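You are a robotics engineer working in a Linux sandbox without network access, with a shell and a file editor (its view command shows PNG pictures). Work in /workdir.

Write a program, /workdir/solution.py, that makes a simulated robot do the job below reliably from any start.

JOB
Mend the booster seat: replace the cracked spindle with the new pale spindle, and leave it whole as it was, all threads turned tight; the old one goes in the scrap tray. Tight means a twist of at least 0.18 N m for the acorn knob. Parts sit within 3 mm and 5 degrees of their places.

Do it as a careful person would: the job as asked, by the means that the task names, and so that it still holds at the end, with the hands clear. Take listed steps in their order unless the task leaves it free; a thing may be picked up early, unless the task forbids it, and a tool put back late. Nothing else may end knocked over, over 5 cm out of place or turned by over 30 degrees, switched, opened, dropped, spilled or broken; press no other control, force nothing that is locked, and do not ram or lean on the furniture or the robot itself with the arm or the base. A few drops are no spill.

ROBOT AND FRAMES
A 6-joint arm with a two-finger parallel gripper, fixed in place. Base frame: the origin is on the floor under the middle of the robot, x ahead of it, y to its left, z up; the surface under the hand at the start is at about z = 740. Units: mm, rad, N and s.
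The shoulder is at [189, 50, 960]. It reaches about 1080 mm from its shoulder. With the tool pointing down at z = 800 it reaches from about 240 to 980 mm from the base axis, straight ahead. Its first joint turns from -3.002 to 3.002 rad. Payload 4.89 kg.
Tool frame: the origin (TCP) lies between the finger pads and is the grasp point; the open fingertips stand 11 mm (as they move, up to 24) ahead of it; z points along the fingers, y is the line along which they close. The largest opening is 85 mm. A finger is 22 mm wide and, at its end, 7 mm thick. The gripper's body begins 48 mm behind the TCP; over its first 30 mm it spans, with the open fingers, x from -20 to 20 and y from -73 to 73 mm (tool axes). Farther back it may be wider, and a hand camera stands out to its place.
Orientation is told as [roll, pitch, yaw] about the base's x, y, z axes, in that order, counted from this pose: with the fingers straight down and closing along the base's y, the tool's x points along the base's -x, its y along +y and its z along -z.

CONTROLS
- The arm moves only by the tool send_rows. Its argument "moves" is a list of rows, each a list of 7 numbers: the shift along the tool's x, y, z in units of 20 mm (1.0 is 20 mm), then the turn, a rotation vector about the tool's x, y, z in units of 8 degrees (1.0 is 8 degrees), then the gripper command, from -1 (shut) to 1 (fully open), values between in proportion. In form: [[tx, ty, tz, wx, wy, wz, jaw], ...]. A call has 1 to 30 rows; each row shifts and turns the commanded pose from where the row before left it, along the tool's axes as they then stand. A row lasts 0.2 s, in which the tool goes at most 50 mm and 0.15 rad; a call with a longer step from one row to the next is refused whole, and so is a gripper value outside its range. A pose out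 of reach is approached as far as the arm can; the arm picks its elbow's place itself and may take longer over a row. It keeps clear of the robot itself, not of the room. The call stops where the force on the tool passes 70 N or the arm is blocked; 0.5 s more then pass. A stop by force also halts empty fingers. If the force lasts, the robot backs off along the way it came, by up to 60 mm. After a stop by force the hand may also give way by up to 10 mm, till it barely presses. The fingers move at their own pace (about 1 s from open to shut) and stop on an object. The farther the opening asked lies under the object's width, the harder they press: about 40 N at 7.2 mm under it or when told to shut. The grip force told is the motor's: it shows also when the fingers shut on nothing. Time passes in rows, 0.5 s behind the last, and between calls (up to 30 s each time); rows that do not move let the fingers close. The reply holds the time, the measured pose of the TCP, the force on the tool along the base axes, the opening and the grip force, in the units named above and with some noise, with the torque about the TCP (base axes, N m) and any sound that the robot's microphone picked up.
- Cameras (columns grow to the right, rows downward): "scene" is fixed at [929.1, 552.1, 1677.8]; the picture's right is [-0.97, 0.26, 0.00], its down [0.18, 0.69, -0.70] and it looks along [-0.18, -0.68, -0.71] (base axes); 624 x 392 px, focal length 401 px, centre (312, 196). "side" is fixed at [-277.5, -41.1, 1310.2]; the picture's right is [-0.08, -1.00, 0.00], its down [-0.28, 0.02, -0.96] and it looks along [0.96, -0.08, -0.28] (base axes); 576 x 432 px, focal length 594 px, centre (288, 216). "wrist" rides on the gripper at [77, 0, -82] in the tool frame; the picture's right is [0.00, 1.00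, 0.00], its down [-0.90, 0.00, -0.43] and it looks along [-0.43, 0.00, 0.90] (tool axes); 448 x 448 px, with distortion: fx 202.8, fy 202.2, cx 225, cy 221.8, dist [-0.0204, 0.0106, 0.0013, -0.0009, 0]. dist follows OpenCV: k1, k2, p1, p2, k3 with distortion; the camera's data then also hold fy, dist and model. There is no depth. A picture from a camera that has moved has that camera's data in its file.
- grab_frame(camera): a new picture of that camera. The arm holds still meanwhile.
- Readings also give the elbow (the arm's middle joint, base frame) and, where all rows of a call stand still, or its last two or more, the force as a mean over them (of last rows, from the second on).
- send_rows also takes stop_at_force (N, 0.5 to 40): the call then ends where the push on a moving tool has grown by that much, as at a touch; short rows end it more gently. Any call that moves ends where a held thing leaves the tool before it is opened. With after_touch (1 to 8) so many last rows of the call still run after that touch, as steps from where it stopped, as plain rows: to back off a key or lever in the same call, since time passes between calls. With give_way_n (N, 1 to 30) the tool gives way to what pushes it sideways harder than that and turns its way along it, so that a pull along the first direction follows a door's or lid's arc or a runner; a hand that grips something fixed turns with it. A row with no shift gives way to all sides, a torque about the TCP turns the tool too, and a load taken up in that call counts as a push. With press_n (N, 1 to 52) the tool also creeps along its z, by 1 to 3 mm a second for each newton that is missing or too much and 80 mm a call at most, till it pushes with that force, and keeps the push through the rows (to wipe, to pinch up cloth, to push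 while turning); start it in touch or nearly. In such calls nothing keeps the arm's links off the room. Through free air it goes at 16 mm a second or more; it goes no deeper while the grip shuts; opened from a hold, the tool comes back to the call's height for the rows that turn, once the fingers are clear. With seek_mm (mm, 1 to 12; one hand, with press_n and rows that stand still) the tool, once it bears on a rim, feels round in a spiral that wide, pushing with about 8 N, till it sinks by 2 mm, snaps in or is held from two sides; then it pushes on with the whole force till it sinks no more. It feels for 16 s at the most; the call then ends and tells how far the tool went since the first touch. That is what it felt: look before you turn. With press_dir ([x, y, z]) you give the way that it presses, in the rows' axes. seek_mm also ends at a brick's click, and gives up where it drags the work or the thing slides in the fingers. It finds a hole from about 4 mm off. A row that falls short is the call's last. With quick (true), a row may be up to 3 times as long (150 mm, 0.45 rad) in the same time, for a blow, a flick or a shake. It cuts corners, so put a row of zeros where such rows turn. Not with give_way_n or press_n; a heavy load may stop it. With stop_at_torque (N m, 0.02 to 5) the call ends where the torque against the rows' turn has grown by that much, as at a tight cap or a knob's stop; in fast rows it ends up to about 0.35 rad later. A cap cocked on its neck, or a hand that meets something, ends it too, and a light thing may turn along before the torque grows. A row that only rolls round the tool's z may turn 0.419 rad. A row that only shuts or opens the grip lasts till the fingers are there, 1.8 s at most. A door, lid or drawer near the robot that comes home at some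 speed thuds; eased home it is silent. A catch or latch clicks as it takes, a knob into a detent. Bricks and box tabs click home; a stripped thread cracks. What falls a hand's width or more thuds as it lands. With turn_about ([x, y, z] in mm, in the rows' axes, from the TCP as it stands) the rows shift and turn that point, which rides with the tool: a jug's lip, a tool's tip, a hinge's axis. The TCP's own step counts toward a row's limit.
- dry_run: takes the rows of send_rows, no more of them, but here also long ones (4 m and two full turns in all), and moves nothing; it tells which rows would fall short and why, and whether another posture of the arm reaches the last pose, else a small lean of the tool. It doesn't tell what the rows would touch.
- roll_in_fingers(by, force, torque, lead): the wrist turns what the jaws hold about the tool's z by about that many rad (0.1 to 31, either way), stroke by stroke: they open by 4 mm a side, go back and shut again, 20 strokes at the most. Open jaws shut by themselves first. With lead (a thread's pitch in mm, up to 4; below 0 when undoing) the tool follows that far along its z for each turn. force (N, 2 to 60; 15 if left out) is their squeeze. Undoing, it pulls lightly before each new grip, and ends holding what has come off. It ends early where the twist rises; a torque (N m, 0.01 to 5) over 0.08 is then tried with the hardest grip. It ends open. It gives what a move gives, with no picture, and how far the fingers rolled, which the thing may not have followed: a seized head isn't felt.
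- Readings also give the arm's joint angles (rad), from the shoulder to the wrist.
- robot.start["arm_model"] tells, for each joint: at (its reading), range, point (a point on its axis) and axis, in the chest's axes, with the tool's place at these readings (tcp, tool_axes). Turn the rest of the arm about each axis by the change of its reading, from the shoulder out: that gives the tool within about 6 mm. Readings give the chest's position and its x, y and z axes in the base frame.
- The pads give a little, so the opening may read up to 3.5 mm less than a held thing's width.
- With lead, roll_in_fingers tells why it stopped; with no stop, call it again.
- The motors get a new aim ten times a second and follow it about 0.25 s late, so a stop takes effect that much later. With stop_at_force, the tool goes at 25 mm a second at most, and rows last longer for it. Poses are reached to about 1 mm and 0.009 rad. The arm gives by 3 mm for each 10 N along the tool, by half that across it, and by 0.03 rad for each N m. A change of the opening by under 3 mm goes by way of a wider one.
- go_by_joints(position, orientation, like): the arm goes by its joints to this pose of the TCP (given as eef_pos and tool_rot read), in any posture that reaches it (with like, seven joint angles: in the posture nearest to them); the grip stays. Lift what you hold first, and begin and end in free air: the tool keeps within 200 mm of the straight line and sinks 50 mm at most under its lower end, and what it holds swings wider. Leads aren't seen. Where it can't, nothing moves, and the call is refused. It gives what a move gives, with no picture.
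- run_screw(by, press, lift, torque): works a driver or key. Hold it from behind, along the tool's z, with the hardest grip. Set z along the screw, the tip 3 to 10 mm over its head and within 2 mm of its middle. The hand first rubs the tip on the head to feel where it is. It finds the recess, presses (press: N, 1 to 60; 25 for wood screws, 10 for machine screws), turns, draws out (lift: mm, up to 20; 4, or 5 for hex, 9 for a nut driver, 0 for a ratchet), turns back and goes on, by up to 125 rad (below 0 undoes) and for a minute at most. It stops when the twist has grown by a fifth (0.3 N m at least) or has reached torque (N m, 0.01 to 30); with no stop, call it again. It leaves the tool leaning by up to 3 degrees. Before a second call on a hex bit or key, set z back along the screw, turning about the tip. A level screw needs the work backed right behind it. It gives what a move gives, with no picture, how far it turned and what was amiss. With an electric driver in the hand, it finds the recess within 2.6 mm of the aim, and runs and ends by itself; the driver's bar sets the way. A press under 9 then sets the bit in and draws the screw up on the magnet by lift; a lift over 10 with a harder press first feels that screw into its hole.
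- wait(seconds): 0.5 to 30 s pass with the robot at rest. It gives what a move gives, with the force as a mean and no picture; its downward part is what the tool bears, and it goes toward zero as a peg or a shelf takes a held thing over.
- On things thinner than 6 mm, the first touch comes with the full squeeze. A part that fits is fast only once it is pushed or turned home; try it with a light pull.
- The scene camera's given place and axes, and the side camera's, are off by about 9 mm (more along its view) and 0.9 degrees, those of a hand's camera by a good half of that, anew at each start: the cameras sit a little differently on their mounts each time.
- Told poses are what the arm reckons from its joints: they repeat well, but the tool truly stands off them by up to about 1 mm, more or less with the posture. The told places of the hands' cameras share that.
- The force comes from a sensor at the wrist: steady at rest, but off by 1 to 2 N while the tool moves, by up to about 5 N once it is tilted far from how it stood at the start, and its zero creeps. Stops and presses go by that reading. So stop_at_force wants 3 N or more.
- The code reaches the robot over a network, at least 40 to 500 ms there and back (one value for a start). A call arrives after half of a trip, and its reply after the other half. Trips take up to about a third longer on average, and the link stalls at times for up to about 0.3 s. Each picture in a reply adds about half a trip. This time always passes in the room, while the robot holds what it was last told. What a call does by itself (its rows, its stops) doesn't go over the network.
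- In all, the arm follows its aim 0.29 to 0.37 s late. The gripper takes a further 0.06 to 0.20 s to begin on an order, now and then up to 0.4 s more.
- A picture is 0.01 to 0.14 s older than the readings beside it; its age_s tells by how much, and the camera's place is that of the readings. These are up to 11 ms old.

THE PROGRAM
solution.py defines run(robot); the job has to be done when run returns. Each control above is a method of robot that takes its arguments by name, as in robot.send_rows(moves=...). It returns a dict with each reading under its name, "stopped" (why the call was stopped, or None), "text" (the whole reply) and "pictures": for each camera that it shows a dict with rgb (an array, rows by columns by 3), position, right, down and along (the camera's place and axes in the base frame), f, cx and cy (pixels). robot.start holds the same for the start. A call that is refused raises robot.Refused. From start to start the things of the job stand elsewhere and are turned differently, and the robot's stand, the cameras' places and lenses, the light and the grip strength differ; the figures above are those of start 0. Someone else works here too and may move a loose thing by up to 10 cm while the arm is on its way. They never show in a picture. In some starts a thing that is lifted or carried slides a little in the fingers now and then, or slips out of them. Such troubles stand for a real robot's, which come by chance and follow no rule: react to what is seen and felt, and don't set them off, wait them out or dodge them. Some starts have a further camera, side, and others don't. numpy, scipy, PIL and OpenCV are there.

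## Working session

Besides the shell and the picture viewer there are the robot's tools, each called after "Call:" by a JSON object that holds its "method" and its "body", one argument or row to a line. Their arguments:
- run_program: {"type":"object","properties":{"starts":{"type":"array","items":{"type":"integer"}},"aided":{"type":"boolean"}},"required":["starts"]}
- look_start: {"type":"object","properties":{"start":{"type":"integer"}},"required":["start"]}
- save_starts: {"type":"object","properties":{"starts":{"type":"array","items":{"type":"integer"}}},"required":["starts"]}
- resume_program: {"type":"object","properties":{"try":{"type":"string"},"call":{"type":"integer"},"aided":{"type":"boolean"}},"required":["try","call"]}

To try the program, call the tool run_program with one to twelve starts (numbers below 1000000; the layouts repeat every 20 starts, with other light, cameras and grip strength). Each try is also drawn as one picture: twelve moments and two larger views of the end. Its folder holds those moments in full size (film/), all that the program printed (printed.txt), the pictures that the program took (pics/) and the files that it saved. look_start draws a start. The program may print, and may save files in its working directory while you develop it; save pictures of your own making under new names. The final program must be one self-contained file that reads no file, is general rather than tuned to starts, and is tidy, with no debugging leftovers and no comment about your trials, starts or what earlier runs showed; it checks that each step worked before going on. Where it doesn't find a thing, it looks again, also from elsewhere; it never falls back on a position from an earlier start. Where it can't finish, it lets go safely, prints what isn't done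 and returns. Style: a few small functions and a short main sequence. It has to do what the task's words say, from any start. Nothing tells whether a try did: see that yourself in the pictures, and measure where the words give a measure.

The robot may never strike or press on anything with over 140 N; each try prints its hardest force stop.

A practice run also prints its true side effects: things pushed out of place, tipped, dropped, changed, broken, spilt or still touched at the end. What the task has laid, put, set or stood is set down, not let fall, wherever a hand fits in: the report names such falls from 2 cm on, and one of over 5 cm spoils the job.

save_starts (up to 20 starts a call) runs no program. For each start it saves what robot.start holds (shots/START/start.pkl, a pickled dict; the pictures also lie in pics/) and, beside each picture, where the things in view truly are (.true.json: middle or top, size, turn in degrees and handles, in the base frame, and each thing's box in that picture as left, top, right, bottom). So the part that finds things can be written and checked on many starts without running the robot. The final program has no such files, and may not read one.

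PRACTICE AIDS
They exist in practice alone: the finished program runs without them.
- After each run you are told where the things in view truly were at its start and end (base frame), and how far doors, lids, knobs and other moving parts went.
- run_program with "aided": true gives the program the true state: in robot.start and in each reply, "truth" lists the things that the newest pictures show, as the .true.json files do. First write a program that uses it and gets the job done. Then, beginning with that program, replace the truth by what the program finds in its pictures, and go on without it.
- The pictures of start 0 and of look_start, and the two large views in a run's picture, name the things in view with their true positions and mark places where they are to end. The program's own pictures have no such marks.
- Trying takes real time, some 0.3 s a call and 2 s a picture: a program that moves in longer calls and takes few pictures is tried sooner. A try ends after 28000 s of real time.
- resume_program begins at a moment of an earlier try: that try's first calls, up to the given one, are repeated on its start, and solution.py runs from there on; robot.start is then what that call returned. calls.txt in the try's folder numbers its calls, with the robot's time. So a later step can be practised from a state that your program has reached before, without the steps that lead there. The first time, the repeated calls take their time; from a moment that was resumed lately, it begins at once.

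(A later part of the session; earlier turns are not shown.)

```bash
cd /workdir/dev; sed -n 1,480p prog.py
```

```text
"""Mend the booster seat: swap its cracked spindle for the new pale one.

Lengths are in mm and angles in degrees. Poses are 4 x 4 matrices. A part's frame has its origin under the part's
middle and z up; the seat's has it on the bench under the rail, with x along the rail and y towards the back.
"""
from collections import namedtuple
from contextlib import suppress
from itertools import product
from operator import itemgetter

import cv2
import numpy as np
from numpy.linalg import inv, norm
from scipy.ndimage import gaussian_filter1d, map_coordinates
from scipy.spatial import cKDTree
from scipy.spatial.transform import Rotation
from scipy.special import expit

BENCH = 740.0
SEAT_TOP = 74.0
SOCKET_FLOOR = 60.0
RAIL_BOTTOM = 199.0
KNOB_BOTTOM = 229.0
STUD_LENGTH = 12.0
THREAD_LENGTH = 6.5  # also its number of turns
POSTS = (105.0, -105.0)
SOCKETS = (-63.0, -21.0, 21.0, 63.0)
SPINDLE_LENGTH = 151.0
STAND_FLOOR = 10.0
TRAY_FLOOR = 4.0

STROKE = 310.0  # what the wrist turns with one grip
STROKE_LEAD = STROKE / 360
TIGHT = 0.3  # N m
TRIES = 6


class Setback(Exception):
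    """A step did not work out and may be tried again."""


def require(condition, complaint):
    if not condition:
        raise Setback(complaint)


# ---------------------------------------------------------------- poses

def shift(x=0.0, y=0.0, z=0.0):
    pose = np.eye(4)
    pose[:3, 3] = x, y, z
    return pose


def turn(x=0.0, y=0.0, z=0.0):
    pose = np.eye(4)
    pose[:3, :3] = Rotation.from_rotvec([x, y, z], degrees=True).as_matrix()
    return pose


def nudge(six):
    return shift(*six[:3]) @ turn(*six[3:])


def as_six(pose):
    return np.r_[pose[:3, 3], Rotation.from_matrix(pose[:3, :3]).as_rotvec(degrees=True)]


def apply(pose, points):
    return np.asarray(points, float) @ pose[:3, :3].T + pose[:3, 3]


def hand(x=0.0, y=0.0, z=0.0, yaw=0.0, pitch=0.0):
    """A tool pose pointing down, the camera on the -y side at yaw 0; pitch lowers the camera's side."""
    return shift(x, y, z) @ turn(z=90 + yaw) @ turn(y=180 - pitch)


def bearing(vector):
    return np.degrees(np.arctan2(vector[1], vector[0]))


def nearest_turn(angle, to):
    return to + (angle - to + 180) % 360 - 180


# ---------------------------------------------------------------- shapes
# A solid is a stack of rings (rings x points x 3) and a shape is a list of solids.

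def capped(rings):
    rings = np.asarray(rings, float)
    first, last = (np.broadcast_to(ring.mean(0), ring.shape)[None] for ring in rings[[0, -1]])
    return [np.concatenate([first, rings, last])]


def lathe(profile, sides=20):
    """A turned shape, from its (height, radius) profile."""
    angle = np.arange(sides) * 2 * np.pi / sides
    return capped([np.c_[r * np.cos(angle), r * np.sin(angle), np.full(sides, z)] for z, r in profile])


def prism(plan, low, high, taper=1):
    return capped([np.c_[np.multiply(plan, scale), np.full(len(plan), z)] for z, scale in ((low, taper), (high, 1))])


def mirrored(half):
    return half + [(-x, y) for x, y in reversed(half)]


def slab(length, width, low, high):
    return prism(mirrored([(length / 2, -width / 2), (length / 2, width / 2)]), low, high)


def moved(pose, shape):
    return [apply(pose, solid) for solid in shape]


def on_posts(shape):
    return [solid for x in POSTS for solid in moved(shift(x), shape)]


SEAT_PLAN = [(100, -187.8), (113.3, -186.3), (125.7, -179.9), (135.3, -168.1), (138.8, -150.5), (140.4, -90),
             (141.3, -60), (139.7, -35), (136, -10), (132.6, 9.5), (125.3, 22.1), (109.3, 29.6)]
POST_PROFILE = [(74, 11.3), (89, 8.4), (124, 12.3), (182, 8.1), (199, 11), (199, 6), (224, 6), (227.5, 4), (227.5, 3),
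                (241, 3)]
SPINDLE_PROFILE = [(0, 3.5), (2, 5), (14, 5), (14, 7.2), (26, 5.9), (56, 8.4), (139, 4.2), (146, 4.2), (151, 1.5)]
KNOB_PROFILE = [(0, 10.5), (3, 10.8), (10, 13.1), (15, 13.8), (19.5, 13.9), (25, 12.1), (29, 9.9), (32.5, 7.1), (35, 2)]
RAIL_FACE = [(129.5, 0), (129.7, 22), (128, 27.2), (122, 30), (82.4, 30), (58.3, 43), (49.7, 46), (19.3, 49.6)]
TRAY_PLAN = [(93.5, -49.2), (98.5, -44.2), (98.5, 44.2), (93.5, 49.2)]

SEAT = prism(mirrored(SEAT_PLAN), 50, SEAT_TOP) + on_posts(lathe(POST_PROFILE))
SPINDLE = lathe(SPINDLE_PROFILE)
KNOB = lathe(KNOB_PROFILE)
RAIL = moved(turn(x=90), prism(mirrored(RAIL_FACE), -11, 11)) + on_posts(lathe([(29.9, 6.4), (30.1, 6.4)]))
STAND = lathe([(-STAND_FLOOR, 48), (14, 48)], 12)
TRAY = prism(mirrored(TRAY_PLAN), 0, 25, (0.92, 0.82))


def turned(height, yaws, rest=np.eye(4)):
    return [shift(z=height) @ turn(z=yaw) @ rest for yaw in yaws]


def resting(shape, tilt, lean=0.0):
    """The pose of a part that rests round the origin, tipped towards y and leaning along x."""
    pose = turn(y=lean) @ turn(x=-tilt)
    points = np.concatenate([solid.reshape(-1, 3) for solid in moved(pose, shape)])
    low, high = points.min(0), points.max(0)
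    return shift(*-(low + high)[:2] / 2, -low[2]) @ pose


def ways_to_rest(shape, height):
    """How a fallen part may stand, lie or lean on a support of this height."""
    if shape is RAIL:
        ways = [(tilt, lean, 4) for tilt in (0, 90) for lean in (0, 18, -18)]
    elif shape is KNOB:
        ways = [(0, 0, 360), (90, 0, 30)]
    else:
        ways = [(0, 0, 360), (15, 0, 20), (35, 0, 10), (55, 0, 8), (75, 0, 6), (93, 0, 6), (110, 0, 6)]
    return [rest for tilt, lean, step in ways
            for rest in turned(height, range(0, 360, step), resting(shape, tilt, lean))]


def hand_shape(width):
    """A slightly generous hull of the gripper as its camera sees it, in the tool frame."""
    y, tip = width / 2, np.interp(width, [0, 30, 60, 85], [24, 23, 18.5, 11])
    pad = [(y - 0.5, tip + 1), (y - 0.5, tip - 40), (y + 10, tip - 40), (y + 10, tip + 1)]
    links = [(y - 0.5, tip - 38), (12, -58), (12, -75), (75, -75), (y * 0.4 + 60, -55), (y + 20, tip - 38)]
    finger = moved(turn(z=90) @ turn(x=90), prism(pad, -12, 12) + prism(links, -18, 18))
    return finger + moved(turn(z=180), finger) + slab(42, 80, -75, -54)


def faces(solid):
    """The four corners and the outward area vector of each face."""
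    following = np.roll(solid, -1, 1)
    a, b, c, d = solid[:-1], following[:-1], following[1:], solid[1:]
    area = np.cross(c - a, d - b) / 2
    area[[0, -1]] = area[[0, -1]].mean(1, keepdims=True)
    return a, b, c, d, area


def surface(shape, count):
    """Points spread evenly over a shape, with their outward normals."""
    a, b, c, d, area = (np.concatenate([part.reshape(-1, 3) for part in parts]) for parts in zip(*map(faces, shape)))
    total = np.cumsum(norm(area, axis=1))
    k = np.searchsorted(total, (np.arange(count) + 0.5) / count * total[-1])
    u, v = (np.arange(count) * [[0.7549], [0.5698]] % 1)[..., None]
    points = (a[k] * (1 - u) + b[k] * u) * (1 - v) + (d[k] * (1 - u) + c[k] * u) * v
    return points, area[k] / norm(area[k], axis=1, keepdims=True)


def hidden(points, eye, shape):
    """Which points lie behind the shape, seen from the eye."""
    covered = np.zeros(len(points), bool)
    for solid in shape:
        a, b, c, d = (corner.reshape(-1, 3) - eye for corner in faces(solid)[:4])
        triangles = np.concatenate([np.stack([a, b, c], 2), np.stack([a, c, d], 2)])
        weights = inv(triangles[np.linalg.det(triangles) < -1e-3]) @ (points - eye).T
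        covered |= ((weights.min(1) > 0) & (weights.sum(1) > 1)).any(0)
    return covered


def outline(shape, eye, spacing):
    """Points and tangents along the silhouettes and sharp edges that face the eye, spacing radians apart."""
    starts, ends = [], []
    for solid in shape:
        a, b, _, d, area = faces(solid)
        normal = area / (norm(area, axis=2, keepdims=True) + 1e-9)
        front = (normal * (eye - a)).sum(2) > 0
        lengthwise = front != np.roll(front, 1, 1)
        sharp = (normal[1:] * normal[:-1]).sum(2) < 0.3
        around = (front[1:] != front[:-1]) | (front[1:] & sharp)
        starts += [a[lengthwise], a[1:][around]]
        ends += [d[lengthwise], b[1:][around]]
    start = np.concatenate(starts)
    edge = np.concatenate(ends) - start
    length = norm(edge, axis=1)
    angle = length / norm(start + edge / 2 - eye, axis=1)
    total = np.cumsum(angle)
    marks = np.arange(spacing / 2, total[-1], spacing)
    k = np.searchsorted(total, marks)
    return start[k] + edge[k] * (1 - (total[k] - marks) / angle[k])[:, None], edge[k] / length[k, None]


# ---------------------------------------------------------------- pictures

def tones(rgb, floor):
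    """The logarithms of red over green, of green over blue, and of green; floor tames the noise in the dark."""
    level = np.log(cv2.GaussianBlur(np.float32(rgb), (0, 0), 0.7) + floor)
    return np.dstack([level[..., 0] - level[..., 1], level[..., 1] - level[..., 2], level[..., 1]])


class View:
    """An undistorted picture. mount corrects the camera's told pose; blind is what the hand puts in its way."""

    def __init__(self, picture, mount=None, tool=None, blind=()):
        self.focal = np.array([picture["f"], picture.get("fy", picture["f"])])
        self.centre = np.array([picture["cx"], picture["cy"]])
        self.size = np.array(picture["rgb"].shape[1::-1])
        lens = np.array([[self.focal[0], 0, self.centre[0]], [0, self.focal[1], self.centre[1]], [0, 0, 1]])
        maps = cv2.initUndistortRectifyMap(lens, np.array(picture.get("dist", [0] * 5), float), None, lens,
                                           tuple(self.size), cv2.CV_32FC1)
        self.rgb = cv2.remap(np.float32(picture["rgb"]), *maps, cv2.INTER_CUBIC,
                             borderMode=cv2.BORDER_REPLICATE).clip(0, 255)
        self.told = shift(*picture["position"])
        self.told[:3, :3] = Rotation.from_matrix(np.c_[picture["right"], picture["down"], picture["along"]]).as_matrix()
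        self.mount = np.zeros(6) if mount is None else mount
        self.tool, self.blind = tool, list(blind)

    @property
    def pose(self):
        return self.told @ nudge(self.mount)

    def project(self, points, pose=None):
        local = apply(inv(self.pose if pose is None else pose), points)
        return local[..., :2] / np.maximum(local[..., 2:], 1) * self.focal + self.centre

    def colours(self, pixels):
        return np.stack([map_coordinates(self.rgb[..., k], [pixels[..., 1], pixels[..., 0]], order=1, mode="nearest")
                         for k in range(3)], -1)

    def evidence(self, colour, known=()):
        """How well each pixel has the colour, from 0 to 1; NaN where the hand or a known shape is."""
        warm, yellow, _ = cv2.split(tones(self.rgb, 3))
        mask = np.zeros(warm.shape, np.uint8)
        for solid in self.blind + list(known):
            for quad in self.project(np.stack(faces(solid)[:4], 2)).reshape(-1, 4, 2):
                cv2.fillConvexPoly(mask, np.int32(quad.clip(-1e4, 1e4).round()), 1)
        return np.where(cv2.dilate(mask, np.ones((5, 5))), np.nan, colour(warm, yellow, self.rgb[..., 1]))

    def changes(self, before):
        """How clearly each pixel differs from an earlier view from the same place, from 0 to 1."""
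        rays = (np.dstack(np.meshgrid(*map(np.arange, self.size))) - self.centre) / self.focal
        far = apply(self.pose, 400 * np.dstack([rays, np.ones(rays.shape[:2])]))
        old, new = tones(before.colours(before.project(far)), 20), tones(self.rgb, 20)
        new -= np.median(new - old, (0, 1))
        excess = np.maximum(new - cv2.dilate(old, None), cv2.erode(old, None) - new).clip(0)
        return expit((norm(excess * [2, 2, 0.7], axis=2) - 0.11) / 0.03)


# Colours are told apart by their first two tones and by the green level.

def red(warm, yellow, bright):
    glaring = expit((warm - yellow - 0.04) / 0.02) * expit((warm - 0.12) / 0.02)
    return np.maximum(expit((warm - 0.3) / 0.03), glaring)


def grey(warm, yellow, bright):
    return expit((0.13 - yellow) / 0.025) * expit((0.12 - warm) / 0.025)


def ochre(warm, yellow, bright):
    around = cv2.GaussianBlur(yellow, (0, 0), 12)
    return expit((yellow - around - 0.07) / 0.025) * expit((yellow - warm - 0.07) / 0.025)


def bare_wood(warm, yellow, bright):
    wood = expit((yellow - warm - 0.03) / 0.02) * expit((yellow - 0.13) / 0.02) * expit((0.27 - warm) / 0.02)
    return np.maximum(wood, expit((bright - 225) / 5))


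def plan_view(views, images, grid, height, doubt=0):
    """The mean evidence at the points of a level grid; doubt counts as so many more views that show nothing."""
    points = np.dstack([grid, np.full(grid.shape[:2], height)])
    seen = np.array([cv2.remap(np.float32(image), np.float32(view.project(points)), None, cv2.INTER_LINEAR,
                               borderValue=np.nan) for view, image in zip(views, images)])
    count = np.isfinite(seen).sum(0) + doubt
    return np.where(count > 0, np.nansum(seen, 0) / np.maximum(count, 1), 0.3)


def level_grid(centre, cells, step):
    offsets = np.arange(-cells, cells + 1) * step
    return np.dstack(np.meshgrid(offsets, offsets, indexing="ij")) + centre[:2]


def silhouette_probes(shape, eye, margin):
    """Pairs of points just inside and just outside the shape's silhouette."""
    points, normals = surface(shape, 600)
    outside = points + margin * normals
    pairs = np.stack([points - 5 * normals, outside], 1)[~hidden(2 * outside - eye, eye, shape)]
    return pairs[::max(1, len(pairs) // 60)]


def search(shape, views, images, rests, centre, radius, step, eye=(0, 0, 1e4), doubt=0):
    """For each rest, where the shape stands out best in the images of evidence; (score, pose) pairs, the best first.

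    rests are the ways it may lie, as poses at x = y = 0; each is tried everywhere within radius of centre.
    """
    probes = [np.rint(silhouette_probes(moved(rest, shape), np.array(eye), 3 * step) / [step, step, 6]).astype(int)
              for rest in rests]
    every = np.concatenate(probes).reshape(-1, 3)
    cells, border = int(radius / step), abs(every[:, :2]).max()
    grid = level_grid(centre, cells + border, step)
    plans = {z: np.float32(plan_view(views, images, grid, 6 * z, doubt)) for z in set(every[:, 2])}

    def window(x, y, z):
        return plans[z][border + x:border + x + 2 * cells + 1, border + y:border + y + 2 * cells + 1]

    found = []
    for rest, pairs in zip(rests, probes):
        score = sum(window(*inside) - window(*outside) for inside, outside in pairs) / len(pairs)
        x, y = np.unravel_index(score.argmax(), score.shape)
        found.append((score[x, y], shift(*grid[border + x, border + y]) @ rest))
    return sorted(found, key=itemgetter(0), reverse=True)


def visible_outline(view, shape, others):
    """The outline points of a shape that the view shows, with their normals in the picture."""
    eye = view.pose[:3, 3]
    points, tangents = outline(shape, eye, 3.0 / view.focal[0])
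    pixels = view.project(points)
    keep = ((pixels > 6) & (pixels < view.size - 7)).all(1)
    points, tangents, pixels = points[keep], tangents[keep], pixels[keep]
    ray = (points - eye) / norm(points - eye, axis=1, keepdims=True)
    side = np.cross(tangents, ray)
    side /= norm(side, axis=1, keepdims=True) + 1e-9
    keep = ~hidden(points - 0.7 * ray, eye, shape)
    for margin in (-1.5, 1.5):
        keep &= ~hidden(points + margin * side - 3 * ray, eye, view.blind + list(others))
    along = view.project(points + 0.1 * tangents) - pixels
    normals = along[:, ::-1] * [1, -1] / (norm(along, axis=1, keepdims=True) + 1e-9)
    return points[keep], normals[keep]


def edge_offsets(view, pixels, normals, reach):
    """The distance along each normal to the likeliest colour edge, and that edge's contrast."""
    steps = np.arange(-reach - 2, reach + 2.1, 0.5)
    line = pixels[:, None] + steps[:, None] * normals[:, None]
    across = normals[:, None, ::-1] * [1, -1]
    colour = sum(view.colours(line + k * across) for k in (-1, 0, 1)) / 3
    slope = gaussian_filter1d(colour, 1.2, axis=1, order=1) * 2
    tint = slope - colour * ((slope * colour).sum(2) / ((colour ** 2).sum(2) + 30))[..., None]
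    contrast = np.sqrt((slope ** 2).sum(2) + 8 * (tint ** 2).sum(2))
    peak = (contrast > np.roll(contrast, 1, 1)) & (contrast >= np.roll(contrast, -1, 1)) & (abs(steps) <= reach)
    best = (peak * np.sqrt(contrast) * np.exp(-(steps / reach) ** 2)).argmax(1).clip(1, len(steps) - 2)
    rows = np.arange(len(best))
    before, top, after = (contrast[rows, best + k] for k in (-1, 0, 1))
    fine = (0.25 * (after - before) / np.maximum(2 * top - before - after, 1e-6)).clip(-0.5, 0.5)
    return steps[best] + fine, top * peak[rows, best]


def fit(shape, pose, views, slack, others=(), reaches=(6, 4, 2.5, 2), mount_slack=(0,) * 6):
    """Fit the shape's outline to the edges in the views; returns the pose and the share of the outline found.

    slack is the expected error of each of the pose's six parameters (0 holds it), and mount_slack that of the hand
    camera's mount, which is then refined in place. reaches are the pixels searched in each round.
    """
    slack = np.r_[slack, mount_slack].astype(float)
    free = np.flatnonzero(slack)
    state = np.r_[np.zeros(6), views[0].mount]

    def pixels(view, points, at):
        return view.project(apply(pose @ nudge(at[:6]), points), view.told @ nudge(at[6:]))

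    def along_normals(at):
        return np.concatenate([(pixels(view, points, at) * normals).sum(1) for view, points, normals in seen])

    for reach in reaches:
        now = pose @ nudge(state[:6])
        outlines = [visible_outline(view, moved(now, shape), others) for view in views]
        seen = [(view, apply(inv(now), points), normals) for view, (points, normals) in zip(views, outlines)
                if len(points)]
        if sum(len(points) for _, points, _ in seen) < 12:
            return pose, 0.0
        jacobian = np.stack([along_normals(state + np.eye(12)[k] / 100) - along_normals(state) for k in free], 1) * 100
        for _ in range(2):
            offset, contrast = np.concatenate(
                [edge_offsets(view, pixels(view, points, state), normals, reach) for view, points, normals in seen], 1)
            step = np.zeros(len(free))
            for _ in range(8):
                miss = offset - jacobian @ step
                weight = contrast ** 2 / (contrast ** 2 + 100) / (1 + (4 * miss / reach) ** 2) / 2
                step = np.linalg.solve(jacobian.T * weight @ jacobian + np.diag(slack[free] ** -2),
                                       jacobian.T * weight @ offset - state[free] / slack[free] ** 2)
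            state[free] += step
        views[0].mount[:] = state[6:]
    distance = np.concatenate([norm(apply(now, points) - view.pose[:3, 3], axis=1) for view, points, _ in seen])
    return pose @ nudge(state[:6]), np.mean((abs(miss) < np.maximum(0.8, 120 / distance)) & (contrast > 4))


def fit_level(shape, pose, views, others, reaches=(6, 4, 2.5, 2)):
    """Fit a shape that can only slide and turn on a level support."""
    frame = shift(*pose[:3, 3])
    fitted, share = fit(moved(inv(frame) @ pose, shape), frame, views, (8, 8, 0, 0, 0, 4), others, reaches)
    return fitted @ inv(frame) @ pose, share


# ---------------------------------------------------------------- the arm

def lean_and_yaw(pose):
    """Split a tool's orientation into its lean from straight down (a rotation vector) and its yaw."""
    axis = np.cross([0, 0, -1], pose[:3, 2])
    lean = axis / (norm(axis) + 1e-9) * np.degrees(np.arctan2(norm(axis), -pose[2, 2]))
    return lean, bearing(-(turn(*-lean) @ pose)[:2, 0])


def wrist_points(pose):
    """The centres of the wrist's three joints, from the hand back, and of the shoulder."""
    centre, shoulder = apply(pose, [0, 0, -242]), np.array([60.0, 0, 960])
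    out = (centre - shoulder)[:2]
    side = turn(z=bearing(out) - np.degrees(np.arcsin(min(1, 134 / norm(out)))))[:3, 1]
    back = np.cross(pose[:3, 2], side)
    second = centre - 100 * back / norm(back)
    return centre, second, second - 127 * side, shoulder


def in_reach(pose):
    *_, first, shoulder = wrist_points(pose)
    return norm(first - shoulder) < 812


def wrist_roll(pose):
    """The last joint's angle in this pose."""
    centre, second, *_ = wrist_points(pose)
    x, y, _ = (second - centre) @ pose[:3, :3]
    return bearing((x, -y))


def pulled_in(pose):
    """The pose, brought towards the robot as far as the arm's reach needs."""
    while not in_reach(pose):
        pose = shift(*-5 * pose[:2, 3] / norm(pose[:2, 3])) @ pose
    return pose


def arm_spheres(pose, opening):
    """Centres and radii of spheres that cover the hand, its camera and the wrist."""
    y = opening / 2
    finger = [(0, y + 2, 12, 11), (0, y + 4, -5, 13), (0, y + 10, -28, 19), (0, 28 + y / 2, -60, 22)]
    body = [(77, 0, -90, 25), (-48, 0, -88, 28)] + [(0, 0, z, 42) for z in range(-95, -280, -30)]
    local = np.array(finger + [(x, -y, z, r) for x, y, z, r in finger] + body)
    centre, second, first, shoulder = wrist_points(pose)
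    elbow = (first + shoulder) / 2 + [0, 0, np.sqrt(max(0, 408 ** 2 - norm(first - shoulder) ** 2 / 4))]
    cones = (centre, second, 1.3, 48, 48), (second, first, 1.25, 50, 72), (first, elbow, 0.6, 68, 60)
    links = np.concatenate([np.linspace([*a, near], [*a + (b - a) * part, far], 6) for a, b, part, near, far in cones])
    return np.r_[apply(pose, local[:, :3]), links[:, :3]], np.r_[local[:, 3], links[:, 3]]


class Arm:
    """Moves the tool, always starting from where it is measured to be."""

    def __init__(self, robot):
```

```bash
cd /workdir/dev; sed -n 480,930p prog.py
```

```text
    def __init__(self, robot):
        self.robot = robot
        self.reading = robot.start
        self.opening = min(85.0, self.width)

    @property
    def pose(self):
        pose = shift(*self.reading["eef_pos"])
        pose[:3, :3] = Rotation.from_euler("xyz", self.reading["tool_rot"]).as_matrix()
        return pose @ turn(y=180)

    @property
    def width(self):
        return self.reading["width"]

    @property
    def roll(self):
        """The last joint's angle."""
        return np.degrees(self.reading["joint angles"][-1])

    def send(self, steps, **options):
        """Send steps (shift and turn in the tool's axes), one a row; returns whether something stopped them."""
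        rows = [[*map(float, np.divide(step, [20, 20, 20, 8, 8, 8])), self.opening / 42.5 - 1] for step in steps]
        for first in range(0, len(rows), 30):
            self.reading = self.robot.send_rows(moves=rows[first:first + 30], **options)
            if self.reading["stopped"]:
                return True
        return False

    def steps_to(self, target):
        """Steps along the straight line to the target, turning the way that keeps the last joint in its range."""
        start = self.pose
        (lean, yaw), (end_lean, end_yaw) = lean_and_yaw(start), lean_and_yaw(target)
        base = np.degrees(self.reading["joint angles"][0])
        yaw = nearest_turn(yaw, base - self.roll)
        end_yaw = nearest_turn(end_yaw, base + bearing(target[:2, 3]) - bearing(start[:2, 3]))
        count = int(max(norm((target - start)[:3, 3]) / 40, (norm(end_lean - lean) + abs(end_yaw - yaw)) / 8)) + 1
        way = np.linspace(np.r_[start[:3, 3], lean, yaw], np.r_[target[:3, 3], end_lean, end_yaw], count + 1)
        poses = [nudge(point[:6]) @ turn(z=point[6]) @ turn(y=180) for point in way]
        return [as_six(inv(before) @ after) for before, after in zip(poses, poses[1:])]

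    def move(self, target, **options):
        """Go to the target through free air."""
        require(in_reach(target), "a place is out of reach")
        for _ in range(2):
            require(not self.send(self.steps_to(target) + [np.zeros(6)], **options), self.reading["stopped"])
            if norm((target - self.pose)[:3, 3]) < 4:
                return
        raise Setback("the arm did not get to its place")

    def feel(self, target, force=4):
        """Go gently towards the target; returns whether something stopped the hand."""
        return self.send(self.steps_to(target), stop_at_force=force)

    def spin(self, angle, advance=0.0, **options):
        """Roll about the tool's z (clockwise, seen from behind), advancing along it."""
        count = int(abs(angle) / 23.5) + 1
        return self.send([np.array([0, 0, advance, 0, 0, angle]) / count] * count, **options)

    def grip(self, opening):
        self.opening = opening
        self.send([np.zeros(6)])


# ---------------------------------------------------------------- what is where

class Thing:
    """A thing's shape and pose. The pose follows its holder: the seat, the arm or nothing.

    home is a part's pose on the seat, and keeper what it may rest in on the bench. A lost thing has to be looked for;
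    a fallen one may lie in any way.
    """

    def __init__(self, name, shape, colour, home=None):
        self.name, self.shape, self.colour, self.home = name, shape, colour, home
        self.holder = self.offset = self.keeper = None
        self.lost = self.fallen = False

    @property
    def pose(self):
        return self.offset if self.holder is None else self.holder.pose @ self.offset

    @property
    def middle(self):
        return apply(self.pose, surface(self.shape, 50)[0]).mean(0)

    def put(self, pose, holder=None):
        self.holder, self.offset = holder, pose if holder is None else inv(holder.pose) @ pose
        self.lost, self.fallen = False, self.fallen and holder is None


class Bench:
    """The arm and what is known of the things on the bench."""

    def __init__(self, robot):
        self.robot, self.arm = robot, Arm(robot)
        self.mount = np.zeros(6)
        self.overviews, self.references, self.bad_spots = [], [], []
        self.seat = Thing("seat", SEAT, red)
        self.rail = Thing("rail", RAIL, red, shift(z=RAIL_BOTTOM))
        self.knobs = [Thing(f"{side} knob", KNOB, red, shift(x, 0, KNOB_BOTTOM))
                      for side, x in zip(("right", "left"), POSTS)]
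        self.spindles = [Thing("spindle", SPINDLE, red, shift(x, 0, SOCKET_FLOOR)) for x in SOCKETS]
        self.cracked = None
        self.new = Thing("new spindle", SPINDLE, ochre)
        self.stand = self.new.keeper = Thing("stand", STAND, bare_wood)
        self.tray = Thing("tray", TRAY, grey)
        parts = [self.rail] + self.knobs + self.spindles
        for part in parts:
            part.holder, part.offset = self.seat, part.home
        self.things = [self.seat, self.new, self.stand, self.tray] + parts

    @property
    def held(self):
        return next((thing for thing in self.things if thing.holder is self.arm), None)

    def assembly(self, thing):
        """The thing's shape with all that is mounted on it, in its own frame."""
        return thing.shape + [solid for part in self.things if part.holder is thing
                              for solid in moved(part.offset, part.shape)]

    def standing(self, but=None):
        """The things on the bench whose place is known, but for one thing and what is mounted on it."""
        return [thing for thing in self.things if thing.offset is not None and thing.holder is not self.arm
                and (but is None or but not in (thing, thing.holder))]

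    def others(self, but=None, support=None):
        """The shapes that may hide this thing."""
        return [solid for thing in self.standing(but) if thing is not support
                for solid in moved(thing.pose, thing.shape)]

    def obstacles(self, but=None):
        return np.concatenate([apply(thing.pose, surface(thing.shape, 1500 if thing is self.seat else 200)[0])
                               for thing in self.standing(but)])

    def facing(self, place):
        """A frame on the bench under this place, turned like the seat."""
        return shift(*place[:2], BENCH) @ turn(z=bearing(self.seat.pose[:2, 0]))

    def room(self, tools, opening, but=None):
        """For each tool pose, the room that hand and wrist have there and on the way in; below 0 if it is no use."""
        tree = cKDTree(self.obstacles(but))

        def gap(pose, width):
            centres, radii = arm_spheres(pose, width)
            feasible = (in_reach(pose) and abs(wrist_roll(pose)) < 168 and norm(wrist_points(pose)[0][:2]) > 300
                        and (centres[:, 2] - radii + 6 * (radii < 20)).min() > BENCH + 3)
            return (tree.query(centres)[0] - radii).min() if feasible else -99

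        back = shift(z=-60)
        return np.array([min(gap(pose, width) for pose in (tool, tool @ back, shift(z=40) @ tool @ back))
                         for tool, width in zip(tools, np.broadcast_to(opening, len(tools)))])

    def roomiest(self, tools, opening, but=None):
        """The index of the first tool pose with ample room, else of the one with the most."""
        room = np.minimum(self.room(tools, opening, but), 20)
        note("room", but, 0, None, [], room)
        require(room.max() > 0, "there is no room for the hand")
        return room.argmax()

    def hang(self, pose):
        """How far the hand and its load reach below the TCP in this pose."""
        centres, radii = arm_spheres(pose, self.arm.opening)
        load = moved(pose @ self.held.offset, self.held.shape) if self.held else []
        return pose[2, 3] - min([(centres[:, 2] - radii).min()] + [solid[..., 2].min() for solid in load])

    def clear_height(self, start, target):
        """The height of the TCP at which hand and load pass over whatever stands near the way."""
        points = self.obstacles()
        near = cKDTree(np.linspace(start[:2, 3], target[:2, 3], 20)).query(points[:, :2])[0] < 170
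        return points[near, 2].max(initial=BENCH + 50) + max(self.hang(start), self.hang(target)) + 35

    def aloft(self, pose):
        """The pose, raised if need be over what stands near it."""
        pose = pulled_in(pose)
        return shift(z=max(0, self.clear_height(pose, pose) - pose[2, 3])) @ pose

    def travel(self, target):
        """Go to the target over the top of things, and come down gently."""
        start = self.arm.pose
        height = self.clear_height(start, target)
        for pose in (start, target):
            if pose[2, 3] < height - 5:
                self.arm.move(pulled_in(shift(z=height - pose[2, 3]) @ pose))
                self.check_hold()
        self.arm.move(target, **({"stop_at_force": 12} if target[2, 3] < height - 30 else {}))
        self.check_hold()

    def lose(self, part):
        """Count the part as fallen from its last place."""
        part.put(self.facing(part.middle))
        part.lost = part.fallen = True

    def check_hold(self):
        part = self.held
        if part and self.arm.width < (5 if part.shape is SPINDLE else 20):
            self.lose(part)
            raise Setback(f"the {part.name} has slipped out of the fingers")

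    def look(self, pose=None):
        """A picture of the hand camera, from this pose if one is given."""
        if pose is not None:
            self.travel(pulled_in(pose))
        picture = self.robot.grab_frame(camera="wrist")["pictures"]["wrist"]
        view = View(picture, self.mount, self.arm.pose, moved(self.arm.pose, hand_shape(self.arm.width)))
        if self.held:
            self.track_hold(self.held, view)
            view.blind += moved(self.held.pose, self.held.shape)
        return view

    def track_hold(self, part, view):
        """Follow a slide of the part along the fingers, or any slide or swing that fits clearly better.

        A spindle's slide along its own axis hardly shows, and is left to be felt.
        """
        shape, tool = moved(part.offset, part.shape), self.arm.pose
        (pose, share), (free, free_share) = (fit(shape, tool, [view], slack, reaches=(12, 6, 3, 2)) for slack in
                                             ((0, 0.5, 5, 0.4, 0, 0.4), (4, 0.5, 5, 0.4, 5, 0.4)))
        if free_share > share + 0.15 and (part.shape is not KNOB or share < 0.5):
            pose, share = free, free_share
        end_on = part.shape is SPINDLE and abs(part.offset[2, 2]) > 0.9
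        slid = tool @ nudge(as_six(inv(tool) @ pose) * [1, 0, not end_on, 0, 1, 0]) @ part.offset
        note(f"hold {free_share:.2f}", part, share, slid, [view])
        if share > 0.5:
            part.put(slid, self.arm)

    def track(self, thing, views, still=0.0):
        """Correct the pose of a thing (of the seat, if it is mounted there), unless by less than still mm.

        Returns whether the thing was near its place; if not, it counts as lost.
        """
        thing = thing.holder or thing
        pose, share = fit_level(self.assembly(thing), thing.pose, views, self.others(thing))
        note("track", thing, share, pose, views)
        thing.lost = share < (0.35 if thing is self.tray else 0.5)
        if not thing.lost and norm(as_six(inv(thing.pose) @ pose)) > still:
            thing.put(pose)
        return not thing.lost

    def sight(self, thing, *tools):
        """Look at the thing from these tool poses (None is where the hand is), and correct its pose."""
        require(self.track(thing, [self.look(tool) for tool in tools]), f"the {thing.name} is not where it was")


def note(*args):
    pass


# ---------------------------------------------------------------- looking round

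def search_seat(bench, view, centre, radius, yaws, step):
    eye = view.pose[:3, 3] - [*centre[:2], 0]
    shape = bench.assembly(bench.seat)
    return search(shape, [view], [view.evidence(red)], turned(BENCH, yaws), centre, radius, step, eye)[0]


def settle(shape, pose, views, others):
    """Fit the shape from a rough pose; if it fits poorly, also from farther along its length."""
    fits = []
    for distance in (0, -15, 15, -30, 30):
        fits.append(fit_level(shape, pose @ shift(distance), views, others, (10, 6, 3, 2)))
        if not 0.35 < fits[0][1] < 0.85:
            break
    return max(fits, key=itemgetter(1))


def find(bench, thing, views, centre, radius):
    """Search the views for an upright thing by its colour, and fit it; returns whether it was found."""
    yaw, others = bearing(bench.seat.pose[:2, 0]), bench.others(thing, thing.keeper)
    if thing is bench.seat:
        score, pose = search_seat(bench, views[-1], centre, radius, yaw + np.arange(-42, 43, 6), 5)
    else:
        yaws = yaw + (np.arange(-88, 90, 4) if thing in (bench.rail, bench.tray) else np.zeros(1))
        rests = turned(BENCH + STAND_FLOOR * (thing is bench.new), yaws)
        images = [view.evidence(thing.colour, others) for view in views]
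        score, pose = search(thing.shape, views, images, rests, centre, radius, 3)[0]
    pose, share = settle(bench.assembly(thing), pose, views, others)
    note(f"find {score:.2f}", thing, share, pose, views)
    if score < 0.35 or share < 0.55:
        return False
    thing.put(pose)
    if thing is bench.new:
        bench.stand.put(pose)
    return True


def search_changes(bench, part, views):
    """Distinct poses, on the bench or on the seat, in which a fallen part would explain what has changed."""
    seat, pale, found, poses = bench.seat, part is bench.new, [], []
    shadows = [solid for parked in (bench.rail, *bench.knobs) if pale and parked.holder is None
               for x, y in product((-15, 15), (-15, 15)) for solid in moved(shift(x, y) @ parked.pose, parked.shape)]
    changes = [view.changes(before) for view, before in zip(views, bench.references)]
    for support, height, centre, radius in ((part.keeper, BENCH, part.middle, 300),
                                            (seat, BENCH + SEAT_TOP, apply(seat.pose, [0, -80, 0]), 130)):
        reds = np.array([view.evidence(red, bench.others(part, support) + shadows) for view in views])
        images = changes * (1 - reds if pale else reds)
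        found += search(part.shape, views, images, ways_to_rest(part.shape, height), centre, radius, 4, doubt=2)
    points = surface(part.shape, 20)[0]
    for score, pose in sorted(found, key=itemgetter(0), reverse=True):
        if score > 0.18 and all(norm(apply(pose - other, points), axis=1).max() > 20 for other in poses):
            poses.append(pose)
    return poses[:16]


def best_fits(bench, part, poses, views):
    """Fit the part freely from each of these poses; (pose, share) pairs, the best first."""
    slack = (10, 10, 10, 10 * (part.shape is not KNOB), 10, 10 * (part.shape is RAIL))
    fits = [fit(part.shape, pose, views, slack, bench.others(part, part.keeper), (8, 5, 3, 2)) for pose in poses]
    return sorted(fits, key=itemgetter(1), reverse=True)


def find_fallen(bench, part):
    """Take the survey's views again and fit the part to what is new in them; returns whether it was found.

    It may also have come down where it was then, on the seat or in its stand.
    """
    bench.arm.grip(85)
    views = [bench.look(before.tool) for before in bench.references]
    home = bench.seat.pose @ part.home
    places = [shift(z=4) @ home] + [bench.stand.pose] * (part is bench.new)
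    fits = best_fits(bench, part, search_changes(bench, part, views) + places, views)
    note("changed", part, fits[0][1], fits[0][0], views)
    frame = bench.facing(apply(fits[0][0], surface(part.shape, 50)[0]).mean(0))
    views += [bench.look(bench.aloft(frame @ hand(x, -20, 170))) for x in (60, -60)]
    slid = [pose @ shift(z=z) for pose, _ in fits[:3] for z in (0, -12, 12, -24, 24, -36, 36)]
    pose, share = best_fits(bench, part, slid, views)[0]
    note("fallen", part, share, pose, views)
    if share > 0.5:
        at_home = norm((pose - home)[:2, 3]) < 6 and pose[2, 2] > 0.98 and pose[2, 3] > home[2, 3] - 6
        part.put(pose, bench.seat if at_home else None)
    return not part.lost


def locate(bench, thing):
    """Look for a thing near its last place, then from other sides and farther round."""
    if thing.fallen:
        return require(find_fallen(bench, thing), f"the fallen {thing.name} was not found")
    frame, views = bench.facing(thing.pose[:3, 3]), []
    height = {bench.seat: 380, bench.new: 310, bench.tray: 320}.get(thing, 220)
    needed = 2 if thing is bench.tray else 1
    for x, y, radius in ((0, 0, 130), (120, -40, 140), (-120, -40, 200), (0, -100, 300), (0, 100, 300)):
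        views.append(bench.look(bench.aloft(frame @ hand(x, y - max(0, height - 250) * 0.9, height))))
        if len(views) >= needed and find(bench, thing, views, frame[:2, 3], radius):
            return
    thing.lost, thing.fallen = True, thing.home is not None
    raise Setback(f"the {thing.name} was not found")


def measure_seat(bench):
    """Find the seat, and from five views of it also how the hand camera sits on its mount."""
    seat, shape = bench.seat, bench.assembly(bench.seat)
    scene = View(bench.robot.grab_frame(camera="scene")["pictures"]["scene"])
    seat.put(search_seat(bench, scene, (550, 0), 700, range(0, 360, 10), 8)[1])
    bench.arm.grip(85)
    frame, yaws = seat.pose, bearing(seat.pose[:2, 0]) + np.arange(-42, 43, 6)
    mount_slack = (5, 5, 8, 0.7, 0.7, 0.7)
    for x, y in ((0, -110), (120, -140), (-120, -140), (0, -220)):
        bench.mount[:] = 0
        views = [bench.look(frame @ hand(x, y, 380))]
        pose = search_seat(bench, views[0], frame[:2, 3], 160, yaws, 5)[1]
        pose, share = fit(shape, pose, views, (20, 20, 0, 0, 0, 5), (), (14, 10, 6, 3), mount_slack)
        note("first", seat, share, pose, views)
        if share > 0.55:
            break
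    require(share > 0.55, "the seat was not found")
    seat.put(pose)
    for place in (hand(-30, -10, 320, -90), hand(0, -90, 295, 0, 35), hand(30, -10, 320, 90), hand(60, 30, 320, 145)):
        views.append(bench.look(seat.pose @ place))
    pose, share = fit(shape, seat.pose, views, (20, 20, 2, 0, 0, 5), (), (10, 6, 4, 2.5, 2), mount_slack)
    note("survey", seat, share, pose, views)
    require(share > 0.6, "the views of the seat do not agree")
    seat.put(pose)
    return views


def crack_score(spindle, view):
    """How much paler than the rest of the spindle its palest streaks are."""
    line = [(x, 0, z) for z in range(25, 120) for x in (-1.5, 0, 1.5)]
    green = view.colours(view.project(apply(spindle.pose, line)))[:, 1]
    return np.percentile(green, 93) / np.median(green)


def find_crack(bench, view):
    """The spindle with the pale crack; where the view leaves doubt, from further ones."""
    for x in (-60, 60, 0, None):
        scores = [crack_score(spindle, view) for spindle in bench.spindles]
        note("crack", None, 0, None, [], np.round(scores, 2).tolist())
        if max(scores) > 1.3 * sorted(scores)[-2]:
            return bench.spindles[np.argmax(scores)]
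        require(x is not None, "no spindle shows a crack")
        view = bench.look(bench.seat.pose @ hand(x, -80, 240, 0, 40))


def free_spot(bench, part, rests):
    """One of these rests for the held part on bare bench, beside the seat, with room for the hand."""
    seat, views, step = bench.seat, bench.overviews, 10
    grid, known = level_grid(seat.pose[:3, 3], 60, step), bench.others()
    images = [view.evidence(bare_wood, known) for view in views]
    bare = cv2.GaussianBlur(plan_view(views, images, grid, BENCH), (0, 0), 1)
    behind_front = (grid - seat.pose[:2, 3]) @ seat.pose[:2, 1] > -225
    room = step * cv2.distanceTransform(np.uint8((bare > 0.55) & behind_front), cv2.DIST_L2, 5)
    room = np.minimum(room, cKDTree([*bench.obstacles()[:, :2], *bench.bad_spots]).query(grid)[0])
    cost = norm(grid - apply(seat.pose, [0, -80, 0])[:2], axis=2) + 0.5 * norm(grid, axis=2)
    spots = []
    for rest in rests:
        pose = bench.facing((0, 0)) @ rest
        cells = np.rint(apply(pose, surface(part.shape, 30)[0])[:, :2] / step).astype(int)
        least = np.min([np.roll(room, -cell, (0, 1)) for cell in cells], 0)
        fits = (least > 50) & (norm(grid, axis=2) > 400)
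        spots += zip((cost - 2 * np.minimum(least, 90))[fits], [shift(*place) @ pose for place in grid[fits]])
    spots = [spot for _, spot in sorted(spots, key=itemgetter(0))]
    for first in range(0, min(len(spots), 1500), 50):
        some = spots[first:first + 50]
        roomy = bench.room([spot @ inv(part.offset) for spot in some], 50) > 20
        if roomy.any():
            return some[roomy.argmax()]
    raise Setback(f"there is no room for the {part.name}")


# ---------------------------------------------------------------- handling parts

# The tool's pose on the part, the part's width there, the length of the way in, and whether the grasp only serves to
# set the part down in a better way.
Grasp = namedtuple("Grasp", "pose width approach interim", defaults=[30, False])

KNOB_GRASP = Grasp(hand(z=32), 28)
RAIL_GRASP = Grasp(hand(z=31, yaw=90), 22, 44)
TOP_GRASP = Grasp(hand(z=135), 12, 42)
SIDE_GRASP = Grasp(hand(z=115, pitch=60) @ shift(z=-11), 12)
HOPS = ((0, 0), (1.3, 0), (-1.3, 0), (0, 1.3), (0, -1.3), (2.6, 0), (-2.6, 0))


def ways_to_take(part):
    """Grasps for a loose part, the best first, each with the turn about the part's own axis at which it is used."""
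    upright, yaws = part.pose[2, 2] > 0.5, (0, 45, -45, 90, -90, 135, -135, 180)
    if part.shape is RAIL and upright:
        return [(RAIL_GRASP._replace(pose=shift(x) @ RAIL_GRASP.pose @ turn(z=flip), interim=x != 0), 0)
                for x in (0, 60, -60) for flip in (0, 180)]
    if part.shape is RAIL:
        return [(Grasp(shift(x, 0, width / 2) @ turn(x=90) @ hand(z=z, yaw=yaw), width, interim=x != 0), 0)
                for x, z, width in ((0, 11, 50), (100, 13, 30), (-100, 13, 30)) for yaw in (90, -90)]
    if part.shape is KNOB:
        aslant = [Grasp(hand(z=17, yaw=yaw, pitch=pitch) @ shift(z=-17), 28, interim=True)
                  for yaw, pitch in ((0, 38), (180, -52), (0, 90), (180, -90))]
        return list(product((KNOB_GRASP, aslant[0]), yaws) if upright else product(aslant, [0]))
    shallow = [Grasp(hand(z=z, yaw=yaw, pitch=pitch) @ shift(z=-depth), 14, interim=pitch != 65)
               for z, yaw, pitch, depth in ((90, 0, 65, 23.5), (70, 0, 93, 18), (70, 180, -93, 18),
                                            (35, 0, 93, 18), (105, 180, -93, 19))]
    deep = [SIDE_GRASP] if part.colour is red else [TOP_GRASP, SIDE_GRASP]
    return [*product(deep, yaws), *product(shallow, [0])]
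```

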